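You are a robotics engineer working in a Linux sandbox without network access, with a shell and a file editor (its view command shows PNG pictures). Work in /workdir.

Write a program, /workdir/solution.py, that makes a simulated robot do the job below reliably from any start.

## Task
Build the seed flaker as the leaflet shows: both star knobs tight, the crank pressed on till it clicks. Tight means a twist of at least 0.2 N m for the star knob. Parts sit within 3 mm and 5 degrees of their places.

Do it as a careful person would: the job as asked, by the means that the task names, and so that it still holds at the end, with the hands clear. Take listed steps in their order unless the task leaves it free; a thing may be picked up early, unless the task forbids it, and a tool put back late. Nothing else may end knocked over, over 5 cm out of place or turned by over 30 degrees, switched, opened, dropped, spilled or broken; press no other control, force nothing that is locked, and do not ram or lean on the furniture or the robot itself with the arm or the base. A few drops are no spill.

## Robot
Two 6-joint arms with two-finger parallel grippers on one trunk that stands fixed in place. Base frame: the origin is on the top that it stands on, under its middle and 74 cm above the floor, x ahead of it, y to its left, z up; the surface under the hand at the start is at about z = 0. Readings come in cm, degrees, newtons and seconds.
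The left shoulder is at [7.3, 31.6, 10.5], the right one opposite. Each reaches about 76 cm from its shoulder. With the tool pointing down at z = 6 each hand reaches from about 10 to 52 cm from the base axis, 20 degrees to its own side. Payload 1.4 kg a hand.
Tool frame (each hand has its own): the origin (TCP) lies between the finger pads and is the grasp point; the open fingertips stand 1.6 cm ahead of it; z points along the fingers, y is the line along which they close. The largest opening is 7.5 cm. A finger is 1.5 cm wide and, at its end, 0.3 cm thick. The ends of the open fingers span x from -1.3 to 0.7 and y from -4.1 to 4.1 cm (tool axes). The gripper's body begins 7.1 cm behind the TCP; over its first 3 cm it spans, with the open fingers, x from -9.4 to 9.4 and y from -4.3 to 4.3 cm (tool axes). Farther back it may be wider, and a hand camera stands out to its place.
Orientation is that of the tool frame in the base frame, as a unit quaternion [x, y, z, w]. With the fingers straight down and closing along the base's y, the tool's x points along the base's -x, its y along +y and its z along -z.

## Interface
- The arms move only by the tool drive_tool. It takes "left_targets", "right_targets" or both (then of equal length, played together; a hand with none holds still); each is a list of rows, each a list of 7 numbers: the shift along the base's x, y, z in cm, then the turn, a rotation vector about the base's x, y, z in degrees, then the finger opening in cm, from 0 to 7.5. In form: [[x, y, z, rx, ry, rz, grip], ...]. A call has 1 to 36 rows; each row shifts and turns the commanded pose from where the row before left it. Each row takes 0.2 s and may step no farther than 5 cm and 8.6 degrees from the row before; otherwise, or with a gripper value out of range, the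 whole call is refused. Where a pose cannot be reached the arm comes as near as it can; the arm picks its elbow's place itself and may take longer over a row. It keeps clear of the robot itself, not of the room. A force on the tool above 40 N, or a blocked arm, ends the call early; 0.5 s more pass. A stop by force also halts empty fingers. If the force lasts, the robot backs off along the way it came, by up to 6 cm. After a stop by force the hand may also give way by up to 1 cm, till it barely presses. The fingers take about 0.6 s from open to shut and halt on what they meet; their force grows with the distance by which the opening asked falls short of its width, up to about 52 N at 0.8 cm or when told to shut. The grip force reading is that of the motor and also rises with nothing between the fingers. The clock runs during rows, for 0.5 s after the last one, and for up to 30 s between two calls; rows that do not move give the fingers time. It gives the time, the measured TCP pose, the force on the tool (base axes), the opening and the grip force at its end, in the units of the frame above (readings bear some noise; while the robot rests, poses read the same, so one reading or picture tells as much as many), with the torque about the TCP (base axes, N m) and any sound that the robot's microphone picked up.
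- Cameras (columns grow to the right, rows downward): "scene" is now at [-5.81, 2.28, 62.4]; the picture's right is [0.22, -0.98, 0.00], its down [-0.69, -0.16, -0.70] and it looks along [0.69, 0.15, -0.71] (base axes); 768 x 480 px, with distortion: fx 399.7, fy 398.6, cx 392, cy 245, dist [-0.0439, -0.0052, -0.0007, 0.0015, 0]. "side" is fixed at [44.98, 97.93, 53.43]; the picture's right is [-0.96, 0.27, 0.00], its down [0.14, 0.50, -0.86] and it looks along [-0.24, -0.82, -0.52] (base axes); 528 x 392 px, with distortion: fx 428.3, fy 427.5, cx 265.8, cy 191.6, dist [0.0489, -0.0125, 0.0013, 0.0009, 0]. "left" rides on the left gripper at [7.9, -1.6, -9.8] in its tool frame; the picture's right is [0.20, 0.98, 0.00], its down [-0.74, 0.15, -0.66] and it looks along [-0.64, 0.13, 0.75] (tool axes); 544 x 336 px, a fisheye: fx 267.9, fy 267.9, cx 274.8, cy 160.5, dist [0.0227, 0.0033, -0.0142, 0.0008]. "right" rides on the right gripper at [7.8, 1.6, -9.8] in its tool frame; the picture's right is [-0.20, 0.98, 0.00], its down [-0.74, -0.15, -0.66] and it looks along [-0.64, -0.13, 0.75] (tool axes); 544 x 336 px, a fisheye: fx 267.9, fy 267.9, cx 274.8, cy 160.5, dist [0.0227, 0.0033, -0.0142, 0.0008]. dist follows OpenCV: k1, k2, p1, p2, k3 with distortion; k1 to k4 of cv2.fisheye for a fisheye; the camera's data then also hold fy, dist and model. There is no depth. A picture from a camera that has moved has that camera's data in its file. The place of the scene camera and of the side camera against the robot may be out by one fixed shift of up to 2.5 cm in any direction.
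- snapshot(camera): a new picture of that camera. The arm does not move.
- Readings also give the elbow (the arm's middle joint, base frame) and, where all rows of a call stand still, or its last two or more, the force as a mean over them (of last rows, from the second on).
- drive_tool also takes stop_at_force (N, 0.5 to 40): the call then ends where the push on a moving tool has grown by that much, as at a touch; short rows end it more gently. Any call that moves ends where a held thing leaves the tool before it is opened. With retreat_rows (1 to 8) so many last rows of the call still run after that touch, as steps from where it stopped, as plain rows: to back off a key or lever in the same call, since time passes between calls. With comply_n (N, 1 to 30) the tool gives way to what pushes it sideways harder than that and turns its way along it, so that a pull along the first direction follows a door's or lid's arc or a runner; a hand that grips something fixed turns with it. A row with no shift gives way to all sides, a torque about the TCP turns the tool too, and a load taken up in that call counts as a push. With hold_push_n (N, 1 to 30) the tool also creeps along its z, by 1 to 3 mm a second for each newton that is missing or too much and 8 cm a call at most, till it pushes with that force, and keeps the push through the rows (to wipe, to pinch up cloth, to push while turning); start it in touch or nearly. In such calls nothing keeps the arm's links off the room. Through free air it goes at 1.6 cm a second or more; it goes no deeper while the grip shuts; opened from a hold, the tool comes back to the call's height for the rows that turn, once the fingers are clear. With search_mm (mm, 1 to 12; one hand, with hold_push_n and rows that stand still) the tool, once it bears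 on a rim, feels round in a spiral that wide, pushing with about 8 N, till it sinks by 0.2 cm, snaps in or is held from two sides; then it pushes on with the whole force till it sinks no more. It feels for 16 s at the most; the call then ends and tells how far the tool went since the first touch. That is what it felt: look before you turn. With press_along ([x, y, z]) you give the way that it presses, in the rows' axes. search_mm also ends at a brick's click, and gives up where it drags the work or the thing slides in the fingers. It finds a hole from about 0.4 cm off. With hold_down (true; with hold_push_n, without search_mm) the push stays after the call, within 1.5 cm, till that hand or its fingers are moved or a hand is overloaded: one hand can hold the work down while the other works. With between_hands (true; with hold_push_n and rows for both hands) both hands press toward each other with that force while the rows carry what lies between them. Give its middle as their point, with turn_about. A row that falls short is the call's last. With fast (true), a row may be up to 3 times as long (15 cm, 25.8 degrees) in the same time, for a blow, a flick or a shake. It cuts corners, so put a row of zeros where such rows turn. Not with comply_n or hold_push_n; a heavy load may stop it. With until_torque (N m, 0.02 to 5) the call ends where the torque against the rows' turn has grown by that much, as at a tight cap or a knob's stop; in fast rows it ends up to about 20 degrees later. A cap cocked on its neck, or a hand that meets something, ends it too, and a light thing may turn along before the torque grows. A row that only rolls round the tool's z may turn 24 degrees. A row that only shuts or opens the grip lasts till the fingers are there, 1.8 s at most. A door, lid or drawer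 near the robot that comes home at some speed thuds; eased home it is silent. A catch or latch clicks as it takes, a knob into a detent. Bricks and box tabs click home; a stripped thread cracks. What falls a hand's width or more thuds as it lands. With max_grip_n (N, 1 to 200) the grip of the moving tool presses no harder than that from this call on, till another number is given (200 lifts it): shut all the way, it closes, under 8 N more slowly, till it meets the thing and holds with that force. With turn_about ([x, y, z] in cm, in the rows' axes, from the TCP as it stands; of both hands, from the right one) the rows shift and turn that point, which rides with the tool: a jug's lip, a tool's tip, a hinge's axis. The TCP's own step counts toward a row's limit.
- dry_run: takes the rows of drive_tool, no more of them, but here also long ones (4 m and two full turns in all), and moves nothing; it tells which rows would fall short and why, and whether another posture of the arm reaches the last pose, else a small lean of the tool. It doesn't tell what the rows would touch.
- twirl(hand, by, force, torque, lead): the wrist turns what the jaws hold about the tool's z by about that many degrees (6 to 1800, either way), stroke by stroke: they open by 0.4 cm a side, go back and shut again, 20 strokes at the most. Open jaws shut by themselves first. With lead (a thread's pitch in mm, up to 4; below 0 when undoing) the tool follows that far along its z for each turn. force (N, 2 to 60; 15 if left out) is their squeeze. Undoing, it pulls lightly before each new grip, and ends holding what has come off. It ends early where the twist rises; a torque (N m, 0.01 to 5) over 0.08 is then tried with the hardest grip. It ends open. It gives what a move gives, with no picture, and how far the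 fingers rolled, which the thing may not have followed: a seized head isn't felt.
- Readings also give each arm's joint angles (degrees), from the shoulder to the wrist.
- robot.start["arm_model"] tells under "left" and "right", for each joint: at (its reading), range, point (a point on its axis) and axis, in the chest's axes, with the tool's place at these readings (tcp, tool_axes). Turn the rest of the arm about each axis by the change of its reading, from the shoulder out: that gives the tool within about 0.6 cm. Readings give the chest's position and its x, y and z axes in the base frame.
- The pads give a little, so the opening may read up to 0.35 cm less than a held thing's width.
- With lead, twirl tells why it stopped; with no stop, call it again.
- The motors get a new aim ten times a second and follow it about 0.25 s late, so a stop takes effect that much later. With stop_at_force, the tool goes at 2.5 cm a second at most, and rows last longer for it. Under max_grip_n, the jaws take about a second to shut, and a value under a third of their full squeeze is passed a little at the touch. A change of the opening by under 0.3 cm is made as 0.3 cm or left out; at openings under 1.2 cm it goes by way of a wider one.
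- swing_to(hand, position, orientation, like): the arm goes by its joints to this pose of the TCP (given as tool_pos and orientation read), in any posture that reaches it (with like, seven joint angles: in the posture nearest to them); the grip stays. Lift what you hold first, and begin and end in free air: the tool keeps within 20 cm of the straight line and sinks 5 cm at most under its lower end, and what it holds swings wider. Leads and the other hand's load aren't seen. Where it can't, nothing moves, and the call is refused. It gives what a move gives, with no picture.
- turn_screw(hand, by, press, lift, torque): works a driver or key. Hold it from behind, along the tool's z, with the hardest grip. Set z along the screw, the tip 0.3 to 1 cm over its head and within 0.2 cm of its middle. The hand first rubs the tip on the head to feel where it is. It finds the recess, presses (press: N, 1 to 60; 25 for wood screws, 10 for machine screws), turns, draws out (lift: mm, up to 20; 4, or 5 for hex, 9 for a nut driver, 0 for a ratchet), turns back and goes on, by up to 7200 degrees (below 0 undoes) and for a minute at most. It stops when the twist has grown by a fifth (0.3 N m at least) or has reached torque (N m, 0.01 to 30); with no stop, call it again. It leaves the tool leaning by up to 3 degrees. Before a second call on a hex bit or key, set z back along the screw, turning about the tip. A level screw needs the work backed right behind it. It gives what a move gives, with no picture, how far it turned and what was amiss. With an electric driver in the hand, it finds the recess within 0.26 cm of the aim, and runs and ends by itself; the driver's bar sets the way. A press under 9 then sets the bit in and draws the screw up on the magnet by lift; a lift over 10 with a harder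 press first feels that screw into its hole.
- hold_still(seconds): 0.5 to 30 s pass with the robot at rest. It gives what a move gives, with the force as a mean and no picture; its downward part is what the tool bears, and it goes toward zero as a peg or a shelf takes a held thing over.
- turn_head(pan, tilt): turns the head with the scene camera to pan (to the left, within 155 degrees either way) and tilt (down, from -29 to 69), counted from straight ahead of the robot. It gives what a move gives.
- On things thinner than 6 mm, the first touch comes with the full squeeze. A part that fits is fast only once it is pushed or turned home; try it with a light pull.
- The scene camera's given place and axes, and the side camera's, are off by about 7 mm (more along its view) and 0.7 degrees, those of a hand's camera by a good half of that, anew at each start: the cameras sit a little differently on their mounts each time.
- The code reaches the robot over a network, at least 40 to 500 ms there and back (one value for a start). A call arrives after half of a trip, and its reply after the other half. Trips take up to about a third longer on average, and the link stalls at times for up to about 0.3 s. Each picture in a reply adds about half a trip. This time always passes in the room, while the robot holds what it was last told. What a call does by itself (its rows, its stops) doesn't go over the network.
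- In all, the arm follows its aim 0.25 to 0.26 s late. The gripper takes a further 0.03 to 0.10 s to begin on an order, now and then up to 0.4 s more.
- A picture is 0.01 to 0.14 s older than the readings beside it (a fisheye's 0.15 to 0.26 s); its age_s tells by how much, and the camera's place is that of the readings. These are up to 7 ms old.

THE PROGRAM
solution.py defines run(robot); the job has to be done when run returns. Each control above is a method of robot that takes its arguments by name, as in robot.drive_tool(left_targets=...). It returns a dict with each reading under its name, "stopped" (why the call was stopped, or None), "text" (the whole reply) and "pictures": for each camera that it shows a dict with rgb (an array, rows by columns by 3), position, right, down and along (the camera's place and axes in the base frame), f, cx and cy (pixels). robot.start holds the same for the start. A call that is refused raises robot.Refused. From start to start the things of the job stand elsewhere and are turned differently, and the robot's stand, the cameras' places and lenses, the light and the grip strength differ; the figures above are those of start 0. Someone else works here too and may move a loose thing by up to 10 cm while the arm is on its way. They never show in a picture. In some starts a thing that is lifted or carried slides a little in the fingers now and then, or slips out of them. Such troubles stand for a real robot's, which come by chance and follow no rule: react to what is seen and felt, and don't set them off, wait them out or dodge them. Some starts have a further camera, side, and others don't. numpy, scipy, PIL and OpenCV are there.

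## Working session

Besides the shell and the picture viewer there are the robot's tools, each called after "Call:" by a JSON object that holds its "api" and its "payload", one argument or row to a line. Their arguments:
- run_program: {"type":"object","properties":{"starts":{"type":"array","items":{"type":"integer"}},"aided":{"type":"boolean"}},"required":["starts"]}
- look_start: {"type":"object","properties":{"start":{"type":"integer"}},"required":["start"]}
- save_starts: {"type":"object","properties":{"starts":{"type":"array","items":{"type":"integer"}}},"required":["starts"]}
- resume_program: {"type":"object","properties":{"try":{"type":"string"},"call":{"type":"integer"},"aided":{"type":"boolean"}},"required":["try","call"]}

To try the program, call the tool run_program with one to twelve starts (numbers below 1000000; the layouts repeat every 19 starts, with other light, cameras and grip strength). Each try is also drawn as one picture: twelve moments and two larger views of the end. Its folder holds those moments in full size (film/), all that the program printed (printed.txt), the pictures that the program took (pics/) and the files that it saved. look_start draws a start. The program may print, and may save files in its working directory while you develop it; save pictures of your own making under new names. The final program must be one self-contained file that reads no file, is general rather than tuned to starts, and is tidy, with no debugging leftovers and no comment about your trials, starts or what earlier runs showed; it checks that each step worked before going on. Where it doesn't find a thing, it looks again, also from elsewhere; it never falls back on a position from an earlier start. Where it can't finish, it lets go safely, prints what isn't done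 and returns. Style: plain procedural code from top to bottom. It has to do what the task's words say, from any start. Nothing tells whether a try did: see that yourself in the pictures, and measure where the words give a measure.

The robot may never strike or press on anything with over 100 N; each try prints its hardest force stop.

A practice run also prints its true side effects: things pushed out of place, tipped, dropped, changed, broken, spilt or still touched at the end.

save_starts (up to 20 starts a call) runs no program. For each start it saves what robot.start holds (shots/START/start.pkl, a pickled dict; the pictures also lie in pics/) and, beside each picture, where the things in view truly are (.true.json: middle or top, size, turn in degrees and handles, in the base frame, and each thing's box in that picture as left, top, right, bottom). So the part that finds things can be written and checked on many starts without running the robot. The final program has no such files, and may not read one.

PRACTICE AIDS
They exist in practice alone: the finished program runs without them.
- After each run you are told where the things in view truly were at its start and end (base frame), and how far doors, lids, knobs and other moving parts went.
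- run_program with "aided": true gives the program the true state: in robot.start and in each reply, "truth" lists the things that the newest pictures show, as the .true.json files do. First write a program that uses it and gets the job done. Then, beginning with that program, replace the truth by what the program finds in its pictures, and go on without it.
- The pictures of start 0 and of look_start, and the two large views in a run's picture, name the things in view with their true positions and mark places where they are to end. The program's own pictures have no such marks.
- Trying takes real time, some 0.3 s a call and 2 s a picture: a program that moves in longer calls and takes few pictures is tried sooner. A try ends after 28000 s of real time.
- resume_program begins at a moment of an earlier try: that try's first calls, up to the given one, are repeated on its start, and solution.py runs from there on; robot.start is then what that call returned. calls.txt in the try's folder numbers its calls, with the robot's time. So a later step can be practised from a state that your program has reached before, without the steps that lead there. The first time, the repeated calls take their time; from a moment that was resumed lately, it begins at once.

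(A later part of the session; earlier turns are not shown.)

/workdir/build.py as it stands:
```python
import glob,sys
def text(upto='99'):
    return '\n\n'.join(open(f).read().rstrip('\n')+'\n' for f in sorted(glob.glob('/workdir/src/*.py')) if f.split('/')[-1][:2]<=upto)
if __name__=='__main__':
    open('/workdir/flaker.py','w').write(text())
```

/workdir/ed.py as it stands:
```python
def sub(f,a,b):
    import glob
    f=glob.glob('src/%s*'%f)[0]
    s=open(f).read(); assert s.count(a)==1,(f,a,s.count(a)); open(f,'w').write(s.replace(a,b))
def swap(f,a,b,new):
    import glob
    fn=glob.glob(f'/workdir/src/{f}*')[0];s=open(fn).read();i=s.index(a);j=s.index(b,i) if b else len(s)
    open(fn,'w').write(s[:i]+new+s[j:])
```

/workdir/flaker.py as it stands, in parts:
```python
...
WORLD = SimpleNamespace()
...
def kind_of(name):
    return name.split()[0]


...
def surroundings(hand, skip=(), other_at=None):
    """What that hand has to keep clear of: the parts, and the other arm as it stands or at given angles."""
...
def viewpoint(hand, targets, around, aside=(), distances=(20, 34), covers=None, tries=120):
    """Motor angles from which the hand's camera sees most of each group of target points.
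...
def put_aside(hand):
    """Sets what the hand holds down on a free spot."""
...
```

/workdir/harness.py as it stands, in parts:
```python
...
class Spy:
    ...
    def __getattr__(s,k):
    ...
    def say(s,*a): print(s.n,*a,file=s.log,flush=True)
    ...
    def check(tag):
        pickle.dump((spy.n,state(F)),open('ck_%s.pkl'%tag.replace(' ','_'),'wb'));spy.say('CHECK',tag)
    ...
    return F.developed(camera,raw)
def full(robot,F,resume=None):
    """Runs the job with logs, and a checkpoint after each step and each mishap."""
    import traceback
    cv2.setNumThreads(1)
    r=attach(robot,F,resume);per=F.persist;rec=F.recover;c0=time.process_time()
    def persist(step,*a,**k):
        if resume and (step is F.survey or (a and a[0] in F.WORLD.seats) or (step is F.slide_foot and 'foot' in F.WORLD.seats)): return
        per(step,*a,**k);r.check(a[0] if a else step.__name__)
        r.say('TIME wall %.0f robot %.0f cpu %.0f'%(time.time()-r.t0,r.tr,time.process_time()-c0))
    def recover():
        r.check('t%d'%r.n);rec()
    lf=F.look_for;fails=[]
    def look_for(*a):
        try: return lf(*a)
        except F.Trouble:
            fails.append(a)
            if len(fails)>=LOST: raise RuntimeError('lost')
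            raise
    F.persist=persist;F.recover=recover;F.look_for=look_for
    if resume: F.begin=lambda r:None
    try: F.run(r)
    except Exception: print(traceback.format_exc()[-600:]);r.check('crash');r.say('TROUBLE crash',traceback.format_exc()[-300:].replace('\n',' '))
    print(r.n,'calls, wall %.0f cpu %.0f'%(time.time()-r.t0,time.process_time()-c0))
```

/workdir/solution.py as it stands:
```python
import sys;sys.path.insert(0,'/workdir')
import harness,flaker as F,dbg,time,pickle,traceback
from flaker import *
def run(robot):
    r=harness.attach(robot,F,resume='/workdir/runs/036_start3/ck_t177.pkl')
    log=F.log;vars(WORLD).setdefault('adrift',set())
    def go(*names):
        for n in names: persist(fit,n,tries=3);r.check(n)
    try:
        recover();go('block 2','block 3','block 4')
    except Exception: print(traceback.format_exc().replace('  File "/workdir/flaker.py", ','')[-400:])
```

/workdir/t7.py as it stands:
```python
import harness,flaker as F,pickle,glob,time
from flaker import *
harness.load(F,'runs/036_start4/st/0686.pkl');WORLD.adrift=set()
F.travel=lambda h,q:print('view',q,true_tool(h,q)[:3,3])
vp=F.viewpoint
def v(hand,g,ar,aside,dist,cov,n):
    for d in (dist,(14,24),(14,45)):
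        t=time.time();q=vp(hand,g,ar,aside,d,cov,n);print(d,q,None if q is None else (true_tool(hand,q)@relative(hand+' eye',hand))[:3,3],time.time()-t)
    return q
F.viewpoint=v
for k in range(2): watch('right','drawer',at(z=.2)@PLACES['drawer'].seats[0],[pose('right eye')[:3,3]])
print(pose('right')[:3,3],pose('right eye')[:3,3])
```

```bash
cd /workdir; W=200 ./lg 037 | grep -v ' [lr][0-9]*} .*) $' | head -90
```

```text
181 pic left |foot q0.82 c0.77 s1 a23 |side 1 q0.81 c0.98 s0 a30 |top q0.94 c0.93 s7 a35 |side 2 q0.75 c0.82 s0 a26 |long roller q0.96 c0.50 s5 a13 |short roller q0.60 c0.92 s0 a6 |drawer q0.58 c0.90 
181 look for block 2 [26.54 41.8 0. ] 0 0
183 pic left |side 1 q0.89 c0.80 s0 a24 |top q0.89 c0.81 s1 a32 |panel 1 q0.62 c0.82 s0 a6 |panel 1 wide q0.69 c0.82 s1 a5 |panel 2 q0.71 c0.82 s1 a9 |panel 2 wide q0.71 c0.82 s0 a9 |block 4 q0.80 c0.
183 look for block 2 [26.54 41.8 0. ] 2.0591949788489496 [ 35.99 42.84 1.19 55.68 -87.22 -87.18]
185 pic left |foot q0.73 c0.93 s9 a10 |panel 1 q0.79 c0.82 s8 a15 |panel 2 q0.80 c0.60 s0 a7 |block 4 q0.87 c0.90 s6 a45 
187 pic left |foot q0.78 c0.90 s4 a6 |top q0.85 c0.79 s0 a12 |block 3 q0.79 c0.98 s2 a35 |block 4 q0.79 c0.94 s0 a15 |block 2 q0.84 c0.97 s0 a38 |block 2 q0.75 c0.84 s0 a16 |block 2 q0.78 c0.91 s0 a17
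187 look for block 2 [34.36 43.21 0. ] 5.226140604009045 [ 36.01 42.84 1.2 56.17 -86.66 -86.8 ]
189 pic left |block 2 q0.78 c0.94 s3 a45 
189 over block 2 [-0.26 0.04 -0.09 -0.18 -0.13 0.08]
191 at block 2 [-0. -0.01 -0.04 0.25 -0.03 0.04] 2.01
194 pic left |foot q0.90 c0.87 s0 a4 |side 2 q0.84 c0.96 s3 a37 |side 1 q0.87 c0.67 s1 a59 |block 2 q0.78 c0.98 s1 a38 
196 pic right |side 2 q0.79 c0.95 s2 a36 |side 1 q0.81 c0.94 s0 a26 |block 2 q0.77 c0.90 s1 a18 
199 pic left |foot q0.88 c0.87 s0 a5 |side 2 q0.79 c0.97 s1 a36 |side 1 q0.88 c0.63 s1 a62 |block 2 q0.77 c0.98 s1 a37 
200 pic right |foot q0.87 c0.85 s1 a6 |side 2 q0.83 c0.95 s1 a33 |side 1 q0.72 c0.60 s1 a11 |block 2 q0.81 c0.92 s1 a10 
200 line block 2 0.18 [-0.54 0.18 0. ] [0.55 0.17 0.43] [1. 1. 1. 1. 1. 1.]
201 line block 2 0.06 [-0.29 0.46 0. ] [0.47 0.1 0.39] [ True False False False True True]
202 line block 2 0.13 [-0.3 -0.05 0. ] [0.31 0.14 0.21] [ True True True True True True]
203 entered block 2 0.76 [-0.87 0.32 0. ] [0.25 0.28 0.27 4.19 2.93 3.44]
204 home block 2 0.05 [ 0.35 -0.59 0. ]
207 pic left |foot q0.81 c0.87 s4 a5 |side 2 q0.80 c0.97 s1 a48 |side 1 q0.87 c0.64 s2 a62 |block 2 q0.80 c0.80 s3 a39 
208 pic right |foot q0.91 c0.87 s0 a6 |side 2 q0.79 c0.95 s1 a30 |side 1 q0.76 c0.60 s0 a11 |block 2 q0.62 c0.82 s2 a24 |block 2 wide q0.68 c0.82 s3 a24 
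208 seated block 2 [Y, Y] [ 0.02 0.04 -0.08 -0.11 -0.16 0.25] [-0.03 0.01 -0.05 -0.11 -0.16 0.09]
208 CHECK block 2
210 pic left |block 3 q0.76 c0.94 s3 a42 
210 over block 3 [-0.34 -0.21 -0.19 -0.17 0.3 0.27]
212 pic left |block 3 q0.77 c0.98 s4 a46 
212 over block 3 [-0.01 0.04 0.01 0.12 0.28 0.01]
214 at block 3 [-0.09 0.08 -0. 0.47 -0.13 0.27] 2.01
217 pic left |foot q0.85 c0.87 s2 a6 |side 1 q0.74 c0.97 s1 a30 |side 2 q0.82 c0.89 s6 a54 |block 3 q0.79 c0.98 s2 a39 
219 pic right |foot q0.74 c0.82 s4 a20 |side 2 q0.82 c0.97 s1 a31 |side 1 q0.75 c0.81 s1 a40 |block 3 q0.83 c0.94 s0 a18 
222 pic left |foot q0.79 c0.50 s0 a8 |side 1 q0.79 c0.97 s2 a32 |side 2 q0.81 c0.96 s1 a58 |block 3 q0.83 c0.98 s1 a39 
223 pic right |foot q0.82 c0.55 s3 a10 |side 2 q0.81 c0.86 s4 a48 |side 1 q0.77 c0.60 s1 a30 |block 3 q0.72 c0.72 s0 a7 
223 line block 3 0.19 [-0.01 0.94 0. ] [0.95 0.79 0.41] [1. 1. 1. 1. 1. 1.]
224 line block 3 0.19 [0. 0.49 0. ] [0.52 0.46 0.24] [ True True True True True True]
225 line block 3 0.24 [-0.37 0.44 0. ] [0.45 0.23 0.49] [False True True True False False]
226 line block 3 0.03 [0.4 0.5 0. ] [0.5 0.54 0.14] [ True False False False True True]
227 line block 3 0.16 [-0.58 -0.1 0. ] [0.59 0.28 0.46] [False True True True False False]
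228 line block 3 0.03 [-0.06 0.02 0. ] [0.06 0.03 0.06] [ True False False False True True]
229 entered block 3 0.67 [-0.47 0.56 0. ] [0.32 0.34 0.34 3.56 2.98 3.48]
230 home block 3 0.19 [-0.01 -0.11 0. ]
233 pic left |foot q0.86 c0.68 s1 a7 |side 1 q0.72 c0.86 s2 a47 |side 2 q0.83 c0.95 s2 a58 |block 3 q0.73 c0.91 s1 a41 
234 pic right |foot q0.88 c0.60 s2 a9 |side 2 q0.85 c0.86 s1 a47 |side 1 q0.74 c0.60 s0 a29 |block 3 q0.67 c0.66 s1 a16 |block 3 wide q0.75 c0.76 s1 a15 
234 seated block 3 [Y, Y] [-0.02 -0.04 -0.01 0.11 -0.11 0.23] [ 0.02 -0.06 0.03 0.11 -0.11 -0.02]
234 CHECK block 3
236 pic left |block 4 q0.70 c0.79 s12 a41 |block 4 wide q0.79 c0.81 s4 a39 
236 over block 4 [-0.24 -0.41 -0.13 0.03 -0.04 0.34]
238 pic left |block 4 q0.76 c0.81 s2 a40 
238 over block 4 [ 0.06 0.01 -0.04 0.08 0.11 -0.16]
240 at block 4 [ 0.03 -0.06 -0.22 0.16 -0.03 0.15] 2.87
245 pic left |block 4 q0.71 c0.93 s2 a31 |block 4 wide q0.76 c0.90 s1 a32 
247 set down block 4 [-0.06 0.17 0.01 -0.13 -0.06 -0.21]
253 pic right |block 4 q0.76 c0.88 s2 a41 
253 over block 4 [ 0.01 0.28 0.1 0.11 -0.27 -0.4 ]
255 pic right |block 4 q0.76 c0.84 s2 a42 
255 over block 4 [-0.1 0.12 -0.03 0.18 -0.43 0.09]
257 at block 4 [-0.04 -0.07 -0.05 0.35 -0.25 0.13] 1.39
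261 pic right |block 4 q0.76 c0.82 s1 a50 
265 pic left |block 4 q0.71 c0.92 s5 a40 |block 4 wide q0.79 c0.93 s3 a35 
266 pic right |block 4 q0.71 c0.81 s0 a49 |block 4 wide q0.71 c0.84 s0 a49 
266 over block 4 [-0.19 -0.19 0.09 -0.26 0.38 0.1 ]
268 pic left |block 4 q0.69 c0.91 s2 a39 |block 4 wide q0.72 c0.86 s0 a39 
269 pic right |block 4 q0.72 c0.81 s0 a49 
269 over block 4 [ 0. 0.1 0.1 -0.12 0.36 -0.09]
271 at block 4 [ 0.01 -0.09 0.03 0.27 0.38 0.32] 2.01
275 pic left |block 4 q0.76 c0.98 s0 a38 
277 pic left |foot q0.88 c0.88 s1 a14 |side 2 q0.84 c0.96 s2 a33 |side 1 q0.83 c0.73 s0 a53 |block 4 q0.82 c0.98 s1 a38 
279 pic right |side 2 q0.78 c0.91 s2 a38 |side 1 q0.73 c0.60 s0 a20 |block 4 q0.93 c0.92 s2 a13 
282 pic left |foot q0.88 c0.94 s0 a14 |side 2 q0.84 c0.98 s2 a29 |side 1 q0.84 c0.83 s1 a54 |block 4 q0.79 c0.98 s0 a38 
283 pic right |foot q0.73 c0.83 s1 a22 |side 2 q0.75 c0.96 s0 a23 |side 1 q0.66 c0.73 s1 a16 |side 1 wide q0.68 c0.72 s1 a17 |block 4 q0.67 c0.96 s1 a13 |block 4 wide q0.75 c0.96 s1 a13 
283 line block 4 0.21 [-0.82 0.3 0. ] [0.84 0.28 0.62] [1. 1. 1. 1. 1. 1.]
284 line block 4 0.24 [ 0.54 -0.48 0. ] [0.54 0.03 0.55] [ True True True True True True]
285 line block 4 0.16 [0.47 0.53 0. ] [0.53 0.54 0.04] [ True False False False True True]
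286 line block 4 0.28 [ 0.38 -0.12 0. ] [0.39 0.12 0.27] [False True True True False False]
287 entered block 4 0.77 [0.28 0.33 0. ] [0.28 0.31 0.31 2.98 2.67 3.35]
288 home block 4 -0.04 [ 0.51 -0.76 0. ]
291 pic left |foot q0.86 c0.95 s2 a15 |side 2 q0.79 c0.86 s2 a46 |side 1 q0.85 c0.78 s0 a53 |block 4 q0.63 c0.93 s1 a43 |block 4 wide q0.67 c0.98 s4 a39 
292 pic right |foot q0.74 c0.79 s0 a22 |side 2 q0.72 c0.96 s0 a21 |side 2 wide q0.72 c0.96 s0 a20 |side 1 q0.67 c0.76 s1 a16 |side 1 wide q0.70 c0.71 s1 a17 |block 4 q0.60 c0.82 s0 a11 |block 4 wide q
292 seated block 4 [Y, Y] [-0.03 0.01 0.01 0.04 0.06 0.37] [0.01 0.05 0.05 0.04 0.06 0.23]
292 CHECK block 4
```

View /workdir/runs/037_start3/film.png

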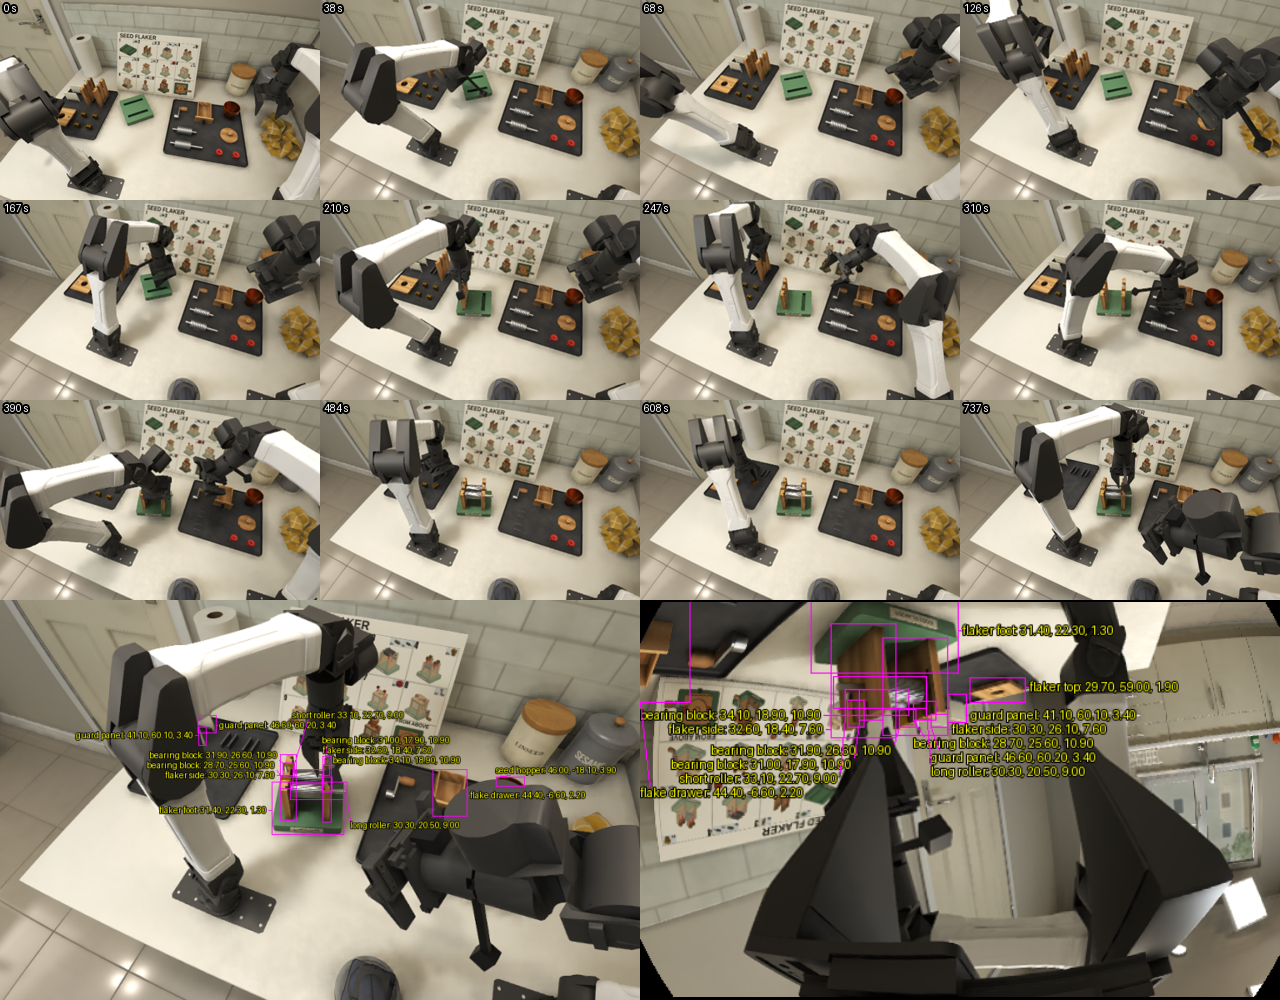

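```bash
cd /workdir && python3 t7.py
```

```text
(22, 37) [ -47.15  -47.3   126.23   82.4    54.26 -105.29] [12.28 42.8  19.96] 1.1079981327056885
(14, 24) [-116.23   24.99   63.95   61.5    87.91   -2.18] [-4.11 59.11 22.51] 1.5463802814483643
(14, 45) [ -42.9   -45.43  136.8    68.35   57.88 -114.77] [16.45 45.8  16.78] 0.927741289138794
view [ -42.9   -45.43  136.8    68.35   57.88 -114.77] [24.   36.37 11.88]
(22, 37) [-12.15 -35.44 123.49  79.    77.21 -89.73] [18.06 42.41 22.2 ] 0.6831541061401367
(14, 24) [-116.23   24.99   63.95   61.5    87.91   -2.18] [-4.11 59.11 22.51] 1.4867725372314453
(14, 45) [-25.61 -10.28 117.    74.43  63.31 -97.99] [24.05 45.88 16.33] 1.1644718647003174
view [-25.61 -10.28 117.    74.43  63.31 -97.99] [28.85 35.11 10.77]
[19.48 14.35  6.59] [21.93  3.1  11.03]
```

```bash
cd /workdir && python3 - <<'E'
from ed import sub,swap
sub('60',"""        views.append((merit * (1.25 if i == 0 else 1), q))
""","""        views += [(merit * (1.25 if i == 0 else 1), q)] * bool(np.sort(shares)[-2:].min() > 0.1)
""")
sub('80',"""    q = viewpoint(observer, groups, surroundings(observer, other_at=[WORLD.arms[hand].q] + [q for q in stages if q is not None]),
                  aside, (22, 37), covers, 200)
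""","""    around = surroundings(observer, other_at=[WORLD.arms[hand].q] + [q for q in stages if q is not None])
    q = viewpoint(observer, groups, around, aside, (22, 37), covers, 200)
    if q is None:
        q = viewpoint(observer, groups, around, aside, (15, 46), covers, 500)
""")
E
python3 build.py; python3 t7.py | tail -5; grep -n "held thing\|leaves\|slip" runs/035_start8/log.txt runs/036_start7/log.txt | head; W=330 ./lg 035_start8 126 133;  W=330 ./lg 036_start7 | grep -B6 "TROUBLE" | head -40
```

```text
(22, 37) [ -3.28 -33.8  115.66  83.42  85.15 -81.33] [18.08 41.47 26.52] 1.0109634399414062
(14, 24) None None 1.6348028182983398
(14, 45) [ -41.05  -39.81  131.95   75.75   52.66 -110.68] [16.54 44.   16.3 ] 1.097043752670288
view [ -41.05  -39.81  131.95   75.75   52.66 -110.68] [23.85 33.79 12.79]
[19.48 14.35  6.59] [21.93  3.1  11.03]
runs/035_start8/log.txt:460:132 drive_tool {'left_targets': 23} t=348 ([31.72, 34.21, 17.08], [-1.5, 1.3, -1.7], 0.0) stopped in row 7 (left hand): the held thing left the tool; the commanded pose is now the measured one {'stopped in row 7 (left hand)': 'the held thing left the tool; the commanded pose is now the measured one'}
runs/035_start8/log.txt:461:132 TROUBLE the left arm was stopped on its way: stopped in row 7 (left hand): the held thing left the tool; the commanded pose is now the measured one
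runs/036_start7/log.txt:1622:653 drive_tool {'right_targets': 24} t=1572 ([34.08, -5.55, 11.72], [0.1, 0.5, 1.4], 0.0) stopped in row 7 (right hand): the held thing left the tool; the commanded pose is now the measured one {'stopped in row 7 (right hand)': 'the held thing left the tool; the commanded pose is now the measured one'}
runs/036_start7/log.txt:1623:653 TROUBLE the right arm was stopped on its way: stopped in row 7 (right hand): the held thing left the tool; the commanded pose is now the measured one

126 pic right |foot q0.75 c0.85 s0 a13 |side 2 q0.81 c0.97 s1 a31 |side 1 q0.60 c0.53 s0 a19 |side 1 wide q0.66 c0.54 s0 a19 |long roller q0.78 c0.82 s2 a16 
126 seated long roller [Y, Y] [ 0.03 0.04 -0.05 -0. -0.09 0.01] [ 0. 0.04 -0.01 -0. -0.13 -0.07]
126 CHECK long roller
126 TIME wall 552 robot 323 cpu 95
127 l31} t=341 ([27.29, 42.1, 6.28], [0.3, -0.2, 1.1], 5.18) 
128 pic left |block 1 q0.75 c0.94 s2 a42 
128 over block 1 [ 0. 0. -0.05 -0.11 0.39 -0.31]
129 l8} t=343 ([27.24, 42.13, 3.95], [0.4, -1.2, 1.5], 3.66) 
130 l1} t=344 ([27.23, 42.14, 3.94], [-0.3, -0.5, 2.4], 2.01) 
130 at block 1 [ 0.04 0. -0.18 0.05 0.04 -0.02] 2.01
131 l5} t=346 ([26.92, 41.95, 6.99], [-0.4, -2.2, -2.3], 2.01) 
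132 l23} t=348 ([31.72, 34.21, 17.08], [-1.5, 1.3, -1.7], 0.0) stopped in row 7 (left hand): the held thing left the tool; the commanded pose is now the measured one {'stopped in row 7 (left hand)': 'the held thing left the tool; the commanded pose is now the measured one'}
132 TROUBLE the left arm was stopped on its way: stopped in row 7 (left hand): the held thing left the tool; the commanded pose is now the measured one
132 CHECK t132
133 l1} t=349 ([31.71, 34.22, 17.07], [-0.8, 0.0, 0.1], 1.19) 
573 seated knob 2 [Y, Y] [ 0.04 0.03 -0.01 0.04 -0.04 -0. ] [-0. -0.07 0.03 0.04 -0.04 -0. ]
573 CHECK knob 2
573 TIME wall 1838 robot 1606 cpu 142
574 r25} t=1387 ([27.66, -37.13, 19.37], [0.9, -0.3, 1.5], 7.49) 
575 l28} t=1394 ([43.26, 5.67, 5.51], [0.6, -1.2, 0.9], 3.68) 
576 pic left |crank q0.26 c0.16 s1 a38 BAD |crank wide q0.41 c0.11 s6 a37 BAD
576 TROUBLE the crank isn't where it was
--
649 over hopper [-0.15 0.05 -0. 0.23 -0.23 0.1 ]
650 r8} t=1567 ([45.94, -16.9, 7.54], [0.4, 0.8, 1.1], 2.5) 
651 r1} t=1568 ([45.85, -16.92, 7.38], [0.2, 0.7, 1.4], 0.38) 
651 at hopper [ 0.12 -0.03 -0.28 0.31 -0.26 0.3 ] 0.38
652 r5} t=1570 ([45.71, -17.05, 10.37], [-4.8, -0.7, -2.6], 0.38) 
653 r24} t=1572 ([34.08, -5.55, 11.72], [0.1, 0.5, 1.4], 0.0) stopped in row 7 (right hand): the held thing left the tool; the commanded pose is now the measured one {'stopped in row 7 (right hand)': 'the held thing left the tool; the commanded pose is now the measured one'}
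653 TROUBLE the right arm was stopped on its way: stopped in row 7 (right hand): the held thing left the tool; the commanded pose is now the measured one
--
685 r27} t=1659 ([27.69, -37.22, 19.31], [1.6, 0.5, 2.0], 7.46) 
686 l33} t=1666 ([34.67, -16.0, 7.15], [0.2, -0.8, 1.9], 5.76) 
687 pic left |lid q0.57 c0.98 s1 a32 |lid wide q0.58 c0.98 s1 a32 
687 over lid [ 0.01 0.31 -0.26 -0.34 -0.06 -0.75]
688 l9} t=1668 ([34.66, -16.09, 6.81], [-2.9, 3.7, -0.8], 5.76) 
689 pic left |lid q0.54 c0.98 s2 a32 BAD |lid wide q0.55 c0.98 s0 a32 
689 TROUBLE the lid isn't where it was
```

```bash
cd /workdir && python3 - <<'E'
s=open('harness.py').read()
s=s.replace("def full(robot,F,resume=None):",'''SETS=[['side 1','block 2','panel 2','knob 1','hopper'],['side 2','long roller','panel 1','crank','lid'],['short roller','block 1','top','knob 2','drawer'],
      ['side 1','block 3','panel 1','crank','lid'],['long roller','block 4','top','knob 1','drawer','hopper'],['side 2','block 1','panel 2','knob 2','drawer','lid']]
def slot():
    for i in range(999):
        try: os.mkdir('/workdir/v/slot%d'%i);return i
        except FileExistsError: pass
def dropper(r,F,names):
    """Lets each of these parts fall once, early in its carry."""
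    names=list(names);r.say('DROPS',names)
    def drive_tool(**a):
        real=Spy.__getattr__(r,'drive_tool')
        for h in F.HANDS:
            rows=a.get(h+'_targets');n=F.WORLD.arms[h].holds
            if rows and n in names and len(rows)>11 and rows[0][6]==0:
                names.remove(n);w=min(7.5,F.WORLD.arms[h].width+2.5)
                rows=[list(x) for x in rows[:7]]+[[0]*6+[0]]*3
                for x in rows[3:7]: x[6]=w
                rows[7]=[0]*6+[w]
                o=real(**{h+'_targets':rows});o=real(**{h+'_targets':[[0]*7]});o['stopped']='dropped on purpose';F.WORLD.adrift.add(h);return o
        return real(**a)
    r.drive_tool=drive_tool
def full(robot,F,resume=None,drops=False):''')
s=s.replace("per=F.persist;rec","drops and dropper(r,F,SETS[slot()%len(SETS)] if drops is True else drops);per=F.persist;rec")
s=s.replace("        per(step,*a,**k);r.check","""        try: per(step,*a,**k)
        except (F.Trouble,RuntimeError) as e:
            if not(drops and a and F.kind_of(a[0]) in('block','panel','knob','crank','drawer')): raise
            r.say('TROUBLE SKIP',a[0],e);fails.clear();r.check('skip '+a[0]);rec()
            for h in F.HANDS:
                if F.WORLD.arms[h].holds: F.put_aside(h)
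            return
        r.check""")
s=s.replace("LOST=1","LOST=2")
open('harness.py','w').write(s)
s=open('full').read().replace("harness.full(robot,F)","harness.full(robot,F,drops=${1:-False})").replace("mkdir -p frozen;","mkdir -p frozen; rm -rf v/slot*;")
open('full','w').write(s)
E
./full True; cat solution.py
```

```text
import os;os.environ.setdefault('OMP_NUM_THREADS','1');os.environ.setdefault('OPENBLAS_NUM_THREADS','1')
import sys;sys.path[:0]=['/workdir','/workdir/frozen']
import harness,f011146 as F
def run(robot): harness.full(robot,F,drops=True)
```

Call:
{"api": "run_program", "payload": {
  "starts": [10,11,12,13,15,16]
}}

```text
start 10: the program ran to its end; ended at 2394 s after 930 calls; force stops 0; side effects: none; picture: runs/038_start10/film.png
truly, at the start (base frame, cm): flaker foot middle [40.7, 18.1, 1.3], turned 106.0 degrees; flaker side middle [42.9, 44.7, 7.0], turned -82.0 degrees; guard panel middle [39.2, 54.0, 3.4], turned -82.0 degrees; bearing block middle [31.7, 41.7, 1.9], turned -82.0 degrees; bearing block middle [25.8, 40.9, 1.9], turned -82.0 degrees; flaker side middle [43.8, 38.3, 7.0], turned 98.0 degrees; guard panel middle [44.6, 54.8, 3.4], turned -82.0 degrees; bearing block middle [32.5, 36.0, 1.9], turned -82.0 degrees; bearing block middle [26.6, 35.2, 1.9], turned -82.0 degrees; long roller middle [26.5, -4.4, 2.0], turned 0.0 degrees; short roller middle [33.2, -3.0, 2.0], turned 0.0 degrees; flaker top middle [27.9, 51.8, 1.9], turned -82.0 degrees; seed hopper middle [49.0, -23.5, 3.9], turned 21.0 degrees; hopper lid middle [34.8, -22.0, 2.1], turned -90.0 degrees; flake drawer middle [44.4, -11.0, 2.2], turned -90.0 degrees; star knob middle [26.0, -17.5, 1.2], turned -90.0 degrees
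truly, at the end (base frame, cm): flaker foot middle [29.7, 17.0, 1.3], turned -82.0 degrees; flaker side middle [29.1, 20.9, 7.6], turned -82.0 degrees; guard panel middle [33.5, 17.6, 9.4], turned 98.0 degrees; bearing block middle [28.6, 12.9, 10.9], turned -82.0 degrees; bearing block middle [27.4, 20.7, 11.0], turned -82.0 degrees; flaker side middle [30.3, 13.1, 7.6], turned 98.0 degrees; guard panel middle [50.1, 50.7, 1.4], turned -94.0 degrees; bearing block middle [31.9, 13.4, 10.9], turned -82.0 degrees; bearing block middle [30.7, 21.2, 10.9], turned -82.0 degrees; long roller middle [28.3, 15.4, 9.0], turned -171.0 degrees; short roller middle [31.3, 17.3, 9.0], turned 9.0 degrees; flaker top middle [29.7, 17.0, 13.0], turned -80.0 degrees; seed hopper middle [29.7, 17.0, 16.2], turned 124.0 degrees; hopper lid middle [29.7, 17.1, 20.7], turned -82.0 degrees; flake drawer middle [28.5, 16.9, 4.4], turned -82.0 degrees; star knob middle [29.1, 20.9, 14.3], turned -63.0 degrees
930 calls, wall 2460 cpu 323

start 11: the program ran to its end; ended at 500 s after 162 calls; force stops 0; side effects: none; picture: runs/038_start11/film.png
truly, at the start (base frame, cm): flaker foot middle [36.0, 21.5, 1.3], turned -97.0 degrees; flaker side middle [43.1, 43.9, 7.0], turned -91.0 degrees; guard panel middle [40.7, 53.6, 3.4], turned -91.0 degrees; bearing block middle [31.6, 42.5, 1.9], turned -91.0 degrees; bearing block middle [25.6, 42.5, 1.9], turned -91.0 degrees; flaker side middle [43.0, 37.4, 7.0], turned 89.0 degrees; guard panel middle [46.2, 53.6, 3.4], turned -91.0 degrees; bearing block middle [31.5, 36.7, 1.9], turned -91.0 degrees; bearing block middle [25.5, 36.7, 1.9], turned -91.0 degrees; long roller middle [26.5, -4.4, 2.0], turned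 0.0 degrees; short roller middle [33.2, -3.0, 2.0], turned 0.0 degrees; flaker top middle [29.2, 53.0, 1.9], turned -91.0 degrees; seed hopper middle [48.3, -26.5, 4.0], turned 11.0 degrees; hopper lid middle [34.8, -22.0, 2.1], turned -90.0 degrees; flake drawer middle [44.4, -11.0, 2.2], turned -90.0 degrees; star knob middle [26.0, -17.5, 1.2], turned -90.0 degrees
truly, at the end (base frame, cm): flaker foot middle [31.5, 17.9, 1.3], turned -79.0 degrees; flaker side middle [30.7, 21.9, 7.6], turned -79.0 degrees; guard panel middle [40.7, 53.6, 3.4], turned -91.0 degrees; bearing block middle [31.6, 42.5, 1.9], turned -91.0 degrees; bearing block middle [25.6, 42.5, 1.9], turned -91.0 degrees; flaker side middle [19.7, -0.9, 6.6], turned 179.0 degrees; guard panel middle [46.2, 53.6, 3.4], turned -91.0 degrees; bearing block middle [31.5, 36.7, 1.9], turned -91.0 degrees; bearing block middle [25.5, 36.7, 1.9], turned -91.0 degrees; long roller middle [26.5, -4.4, 2.0], turned 0.0 degrees; short roller middle [33.2, -3.0, 2.0], turned 0.0 degrees; flaker top middle [29.2, 53.0, 1.9], turned -91.0 degrees; seed hopper middle [48.3, -26.5, 4.0], turned 11.0 degrees; hopper lid middle [34.8, -22.0, 2.1], turned -90.0 degrees; flake drawer middle [44.4, -11.0, 2.2], turned -90.0 degrees; star knob middle [26.0, -17.5, 1.2], turned -90.0 degrees
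Gave up: the right arm can't reach. Not fitted: side 2, short roller, long roller, block 1, block 2, block 3, block 4, panel 1, panel 2, top, knob 1, knob 2, crank, drawer, hopper, lid.
162 calls, wall 537 cpu 121

start 12: the program ran to its end; ended at 4305 s after 1701 calls; force stops 0; side effects: none; picture: runs/038_start12/film.png
truly, at the start (base frame, cm): flaker foot middle [40.6, 19.2, 1.3], turned -86.0 degrees; flaker side middle [43.9, 43.4, 7.0], turned -92.0 degrees; guard panel middle [41.6, 53.2, 3.4], turned -92.0 degrees; bearing block middle [32.3, 42.2, 1.9], turned -92.0 degrees; bearing block middle [26.3, 42.4, 1.9], turned -92.0 degrees; flaker side middle [43.7, 36.9, 7.0], turned 88.0 degrees; guard panel middle [47.1, 53.1, 3.4], turned -92.0 degrees; bearing block middle [32.2, 36.4, 1.9], turned -92.0 degrees; bearing block middle [26.2, 36.6, 1.9], turned -92.0 degrees; long roller middle [26.5, -4.4, 2.0], turned 0.0 degrees; short roller middle [33.2, -3.0, 2.0], turned 0.0 degrees; flaker top middle [30.1, 52.8, 1.9], turned -92.0 degrees; seed hopper middle [46.0, -22.5, 3.9], turned -90.0 degrees; hopper lid middle [34.8, -22.0, 2.1], turned -90.0 degrees; flake drawer middle [43.2, -10.7, 2.2], turned -90.0 degrees; star knob middle [26.0, -17.5, 1.2], turned -90.0 degrees
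truly, at the end (base frame, cm): flaker foot middle [31.0, 16.7, 1.3], turned -79.0 degrees; flaker side middle [31.8, 12.9, 7.6], turned -79.0 degrees; guard panel middle [23.0, -0.1, 1.4], turned 92.0 degrees; bearing block middle [33.4, 13.1, 10.9], turned -79.0 degrees; bearing block middle [28.6, 20.3, 11.0], turned -79.0 degrees; flaker side middle [30.2, 20.6, 7.6], turned -79.0 degrees; guard panel middle [47.0, 53.4, 3.4], turned -92.0 degrees; bearing block middle [30.2, 12.5, 11.0], turned 101.0 degrees; bearing block middle [31.8, 21.0, 10.9], turned -79.0 degrees; long roller middle [29.7, 15.1, 9.0], turned -169.0 degrees; short roller middle [32.6, 17.0, 9.0], turned 11.0 degrees; flaker top middle [31.1, 16.7, 13.0], turned -79.0 degrees; seed hopper middle [31.2, 16.6, 16.2], turned 18.0 degrees; hopper lid middle [31.2, 16.7, 20.7], turned -82.0 degrees; flake drawer middle [29.9, 16.6, 4.4], turned -79.0 degrees; star knob middle [30.2, 20.6, 14.3], turned -58.0 degrees
1701 calls, wall 4185 cpu 411

start 13: the program ran to its end; ended at 2416 s after 1079 calls; force stops 0; side effects: none; picture: runs/038_start13/film.png
truly, at the start (base frame, cm): flaker foot middle [37.9, 22.4, 1.3], turned 179.0 degrees; flaker side middle [44.5, 45.5, 7.0], turned -90.0 degrees; guard panel middle [42.0, 55.2, 3.4], turned -90.0 degrees; bearing block middle [33.0, 44.0, 1.9], turned -90.0 degrees; bearing block middle [27.0, 44.0, 1.9], turned -90.0 degrees; flaker side middle [44.5, 39.0, 7.0], turned 90.0 degrees; guard panel middle [47.5, 55.2, 3.4], turned -90.0 degrees; bearing block middle [33.0, 38.2, 1.9], turned -90.0 degrees; bearing block middle [27.0, 38.2, 1.9], turned -90.0 degrees; long roller middle [26.5, -4.4, 2.0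], turned 0.0 degrees; short roller middle [33.2, -3.0, 2.0], turned 0.0 degrees; flaker top middle [30.5, 54.5, 1.9], turned -90.0 degrees; seed hopper middle [44.5, -25.7, 3.9], turned -171.0 degrees; hopper lid middle [34.8, -22.0, 2.1], turned -90.0 degrees; flake drawer middle [44.4, -11.0, 2.2], turned -90.0 degrees; star knob middle [35.3, -12.8, 1.2], turned -71.0 degrees
truly, at the end (base frame, cm): flaker foot middle [30.0, 16.9, 1.3], turned -85.0 degrees; flaker side middle [30.5, 12.8, 7.6], turned -85.0 degrees; guard panel middle [20.2, -0.2, 3.0], turned 90.0 degrees; bearing block middle [32.1, 13.0, 10.9], turned -85.0 degrees; bearing block middle [28.1, 20.7, 10.9], turned -85.0 degrees; flaker side middle [29.7, 20.9, 7.6], turned -85.0 degrees; guard panel middle [47.5, 55.3, 3.4], turned -90.0 degrees; bearing block middle [25.3, 2.3, 1.2], turned -134.0 degrees; bearing block middle [31.3, 21.0, 10.9], turned -85.0 degrees; long roller middle [28.6, 15.2, 9.0], turned -175.0 degrees; short roller middle [31.7, 16.9, 9.0], turned 5.0 degrees; flaker top middle [30.5, 54.5, 1.9], turned -90.0 degrees; seed hopper middle [44.5, -25.7, 3.9], turned -171.0 degrees; hopper lid middle [34.8, -21.9, 2.1], turned -90.0 degrees; flake drawer middle [44.4, -11.0, 2.2], turned -90.0 degrees; star knob middle [35.3, -12.8, 1.2], turned -71.0 degrees
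Gave up: an arm was stopped while on its way: left hand out of reach, approached as far as the arm can. Not fitted: block 4, panel 1, panel 2, top, knob 1, knob 2, crank, drawer, hopper, lid.
1079 calls, wall 2384 cpu 281

start 15: the program ran to its end; ended at 547 s after 125 calls; force stops 0; side effects: none; picture: runs/038_start15/film.png
truly, at the start (base frame, cm): flaker foot middle [35.7, 24.9, 1.3], turned 128.0 degrees; flaker side middle [39.1, 50.3, 7.0], turned -90.0 degrees; guard panel middle [36.6, 60.0, 3.4], turned -90.0 degrees; bearing block middle [27.6, 48.8, 1.9], turned -90.0 degrees; bearing block middle [21.6, 48.8, 1.9], turned -90.0 degrees; flaker side middle [39.1, 43.8, 7.0], turned 90.0 degrees; guard panel middle [42.1, 60.0, 3.4], turned -90.0 degrees; bearing block middle [27.6, 43.0, 1.9], turned -90.0 degrees; bearing block middle [21.6, 43.0, 1.9], turned -90.0 degrees; long roller middle [21.5, 0.6, 2.0], turned 0.0 degrees; short roller middle [28.2, 2.0, 2.0], turned 0.0 degrees; flaker top middle [25.1, 59.3, 1.9], turned -90.0 degrees; seed hopper middle [42.0, -20.1, 3.9], turned -79.0 degrees; hopper lid middle [29.8, -17.0, 2.1], turned -90.0 degrees; flake drawer middle [39.4, -6.0, 2.2], turned -90.0 degrees; star knob middle [21.0, -12.5, 1.2], turned -90.0 degrees
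truly, at the end (base frame, cm): flaker foot middle [32.3, 23.1, 1.3], turned -63.0 degrees; flaker side middle [39.0, 57.0, 5.3], turned -90.0 degrees; guard panel middle [36.7, 62.8, 3.4], turned -90.0 degrees; bearing block middle [27.6, 48.8, 1.9], turned -90.0 degrees; bearing block middle [21.6, 48.8, 1.9], turned -90.0 degrees; flaker side middle [39.1, 43.8, 7.0], turned 90.0 degrees; guard panel middle [42.1, 62.8, 3.4], turned -90.0 degrees; bearing block middle [27.6, 43.0, 1.9], turned -90.0 degrees; bearing block middle [21.6, 43.0, 1.9], turned -90.0 degrees; long roller middle [21.5, 0.6, 2.0], turned 0.0 degrees; short roller middle [28.2, 2.0, 2.0], turned 0.0 degrees; flaker top middle [25.1, 59.3, 1.9], turned -90.0 degrees; seed hopper middle [42.0, -20.1, 3.9], turned -79.0 degrees; hopper lid middle [29.8, -17.0, 2.1], turned -90.0 degrees; flake drawer middle [39.4, -6.0, 2.2], turned -90.0 degrees; star knob middle [21.0, -12.5, 1.2], turned -90.0 degrees
in persist
    return step(*arguments)
  File "/workdir/frozen/f011146.py", line 2346, in fit
    hand, seat = WORLD.threaded.get(name) or fetch(name)
                                             ~~~~~^^^^^^
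  File "/workdir/frozen/f011146.py", line 1958, in fetch
    take_up(name, goals, known)
    ~~~~~~~^^^^^^^^^^^^^^^^^^^^
  File "/workdir/frozen/f011146.py", line 1931, in take_up
    look_for(name)
    ~~~~~~~~^^^^^^
  File "/workdir/harness.py", line 97, in look_for
    if len(fails)>=LOST: raise RuntimeError('lost')
                         ^^^^^^^^^^^^^^^^^^^^^^^^^^
RuntimeError: lost

125 calls, wall 640 cpu 264

start 16: the program ran to its end; ended at 2123 s after 879 calls; force stops 0; side effects: fl crank is still touched; picture: runs/038_start16/film.png
truly, at the start (base frame, cm): flaker foot middle [38.7, 21.9, 1.3], turned -102.0 degrees; flaker side middle [44.3, 45.9, 7.0], turned -91.0 degrees; guard panel middle [41.9, 55.7, 3.4], turned -91.0 degrees; bearing block middle [32.8, 44.6, 1.9], turned -91.0 degrees; bearing block middle [26.8, 44.6, 1.9], turned -91.0 degrees; flaker side middle [44.2, 40.3, 7.0], turned 89.0 degrees; guard panel middle [47.4, 55.7, 3.4], turned -91.0 degrees; bearing block middle [32.7, 38.8, 1.9], turned -91.0 degrees; bearing block middle [26.7, 38.8, 1.9], turned -91.0 degrees; long roller middle [26.5, -4.4, 2.0], turned 0.0 degrees; short roller middle [33.2, -3.0, 2.0], turned 0.0 degrees; flaker top middle [30.4, 55.1, 1.9], turned -91.0 degrees; seed hopper middle [46.0, -22.5, 3.9], turned -90.0 degrees; hopper lid middle [34.8, -22.0, 2.1], turned -90.0 degrees; flake drawer middle [44.4, -11.0, 2.2], turned -90.0 degrees; star knob middle [26.0, -17.5, 1.2], turned -90.0 degrees
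truly, at the end (base frame, cm): flaker foot middle [30.7, 21.0, 1.3], turned -97.0 degrees; flaker side middle [31.2, 25.0, 7.6], turned -96.0 degrees; guard panel middle [34.6, 20.6, 9.4], turned 84.0 degrees; bearing block middle [28.7, 17.3, 10.9], turned 83.0 degrees; bearing block middle [29.6, 25.2, 10.9], turned -96.0 degrees; flaker side middle [30.3, 17.0, 7.6], turned 83.0 degrees; guard panel middle [26.9, 21.5, 9.4], turned 84.0 degrees; bearing block middle [32.8, 24.8, 10.9], turned -96.0 degrees; bearing block middle [32.0, 16.9, 10.9], turned -96.0 degrees; long roller middle [32.3, 19.5, 9.0], turned -6.0 degrees; short roller middle [29.1, 21.3, 9.0], turned -6.0 degrees; flaker top middle [30.8, 20.9, 13.0], turned -96.0 degrees; seed hopper middle [46.0, -22.5, 3.9], turned -90.0 degrees; hopper lid middle [34.8, -22.0, 2.1], turned -90.0 degrees; flake drawer middle [44.4, -11.0, 2.2], turned -90.0 degrees; star knob middle [31.2, 25.0, 14.3], turned -88.0 degrees
Gave up: the left arm has met something on its way. Not fitted: crank, drawer, hopper, lid.
The hands are not clear: the left arm has met something on its way.
879 calls, wall 2331 cpu 281
```

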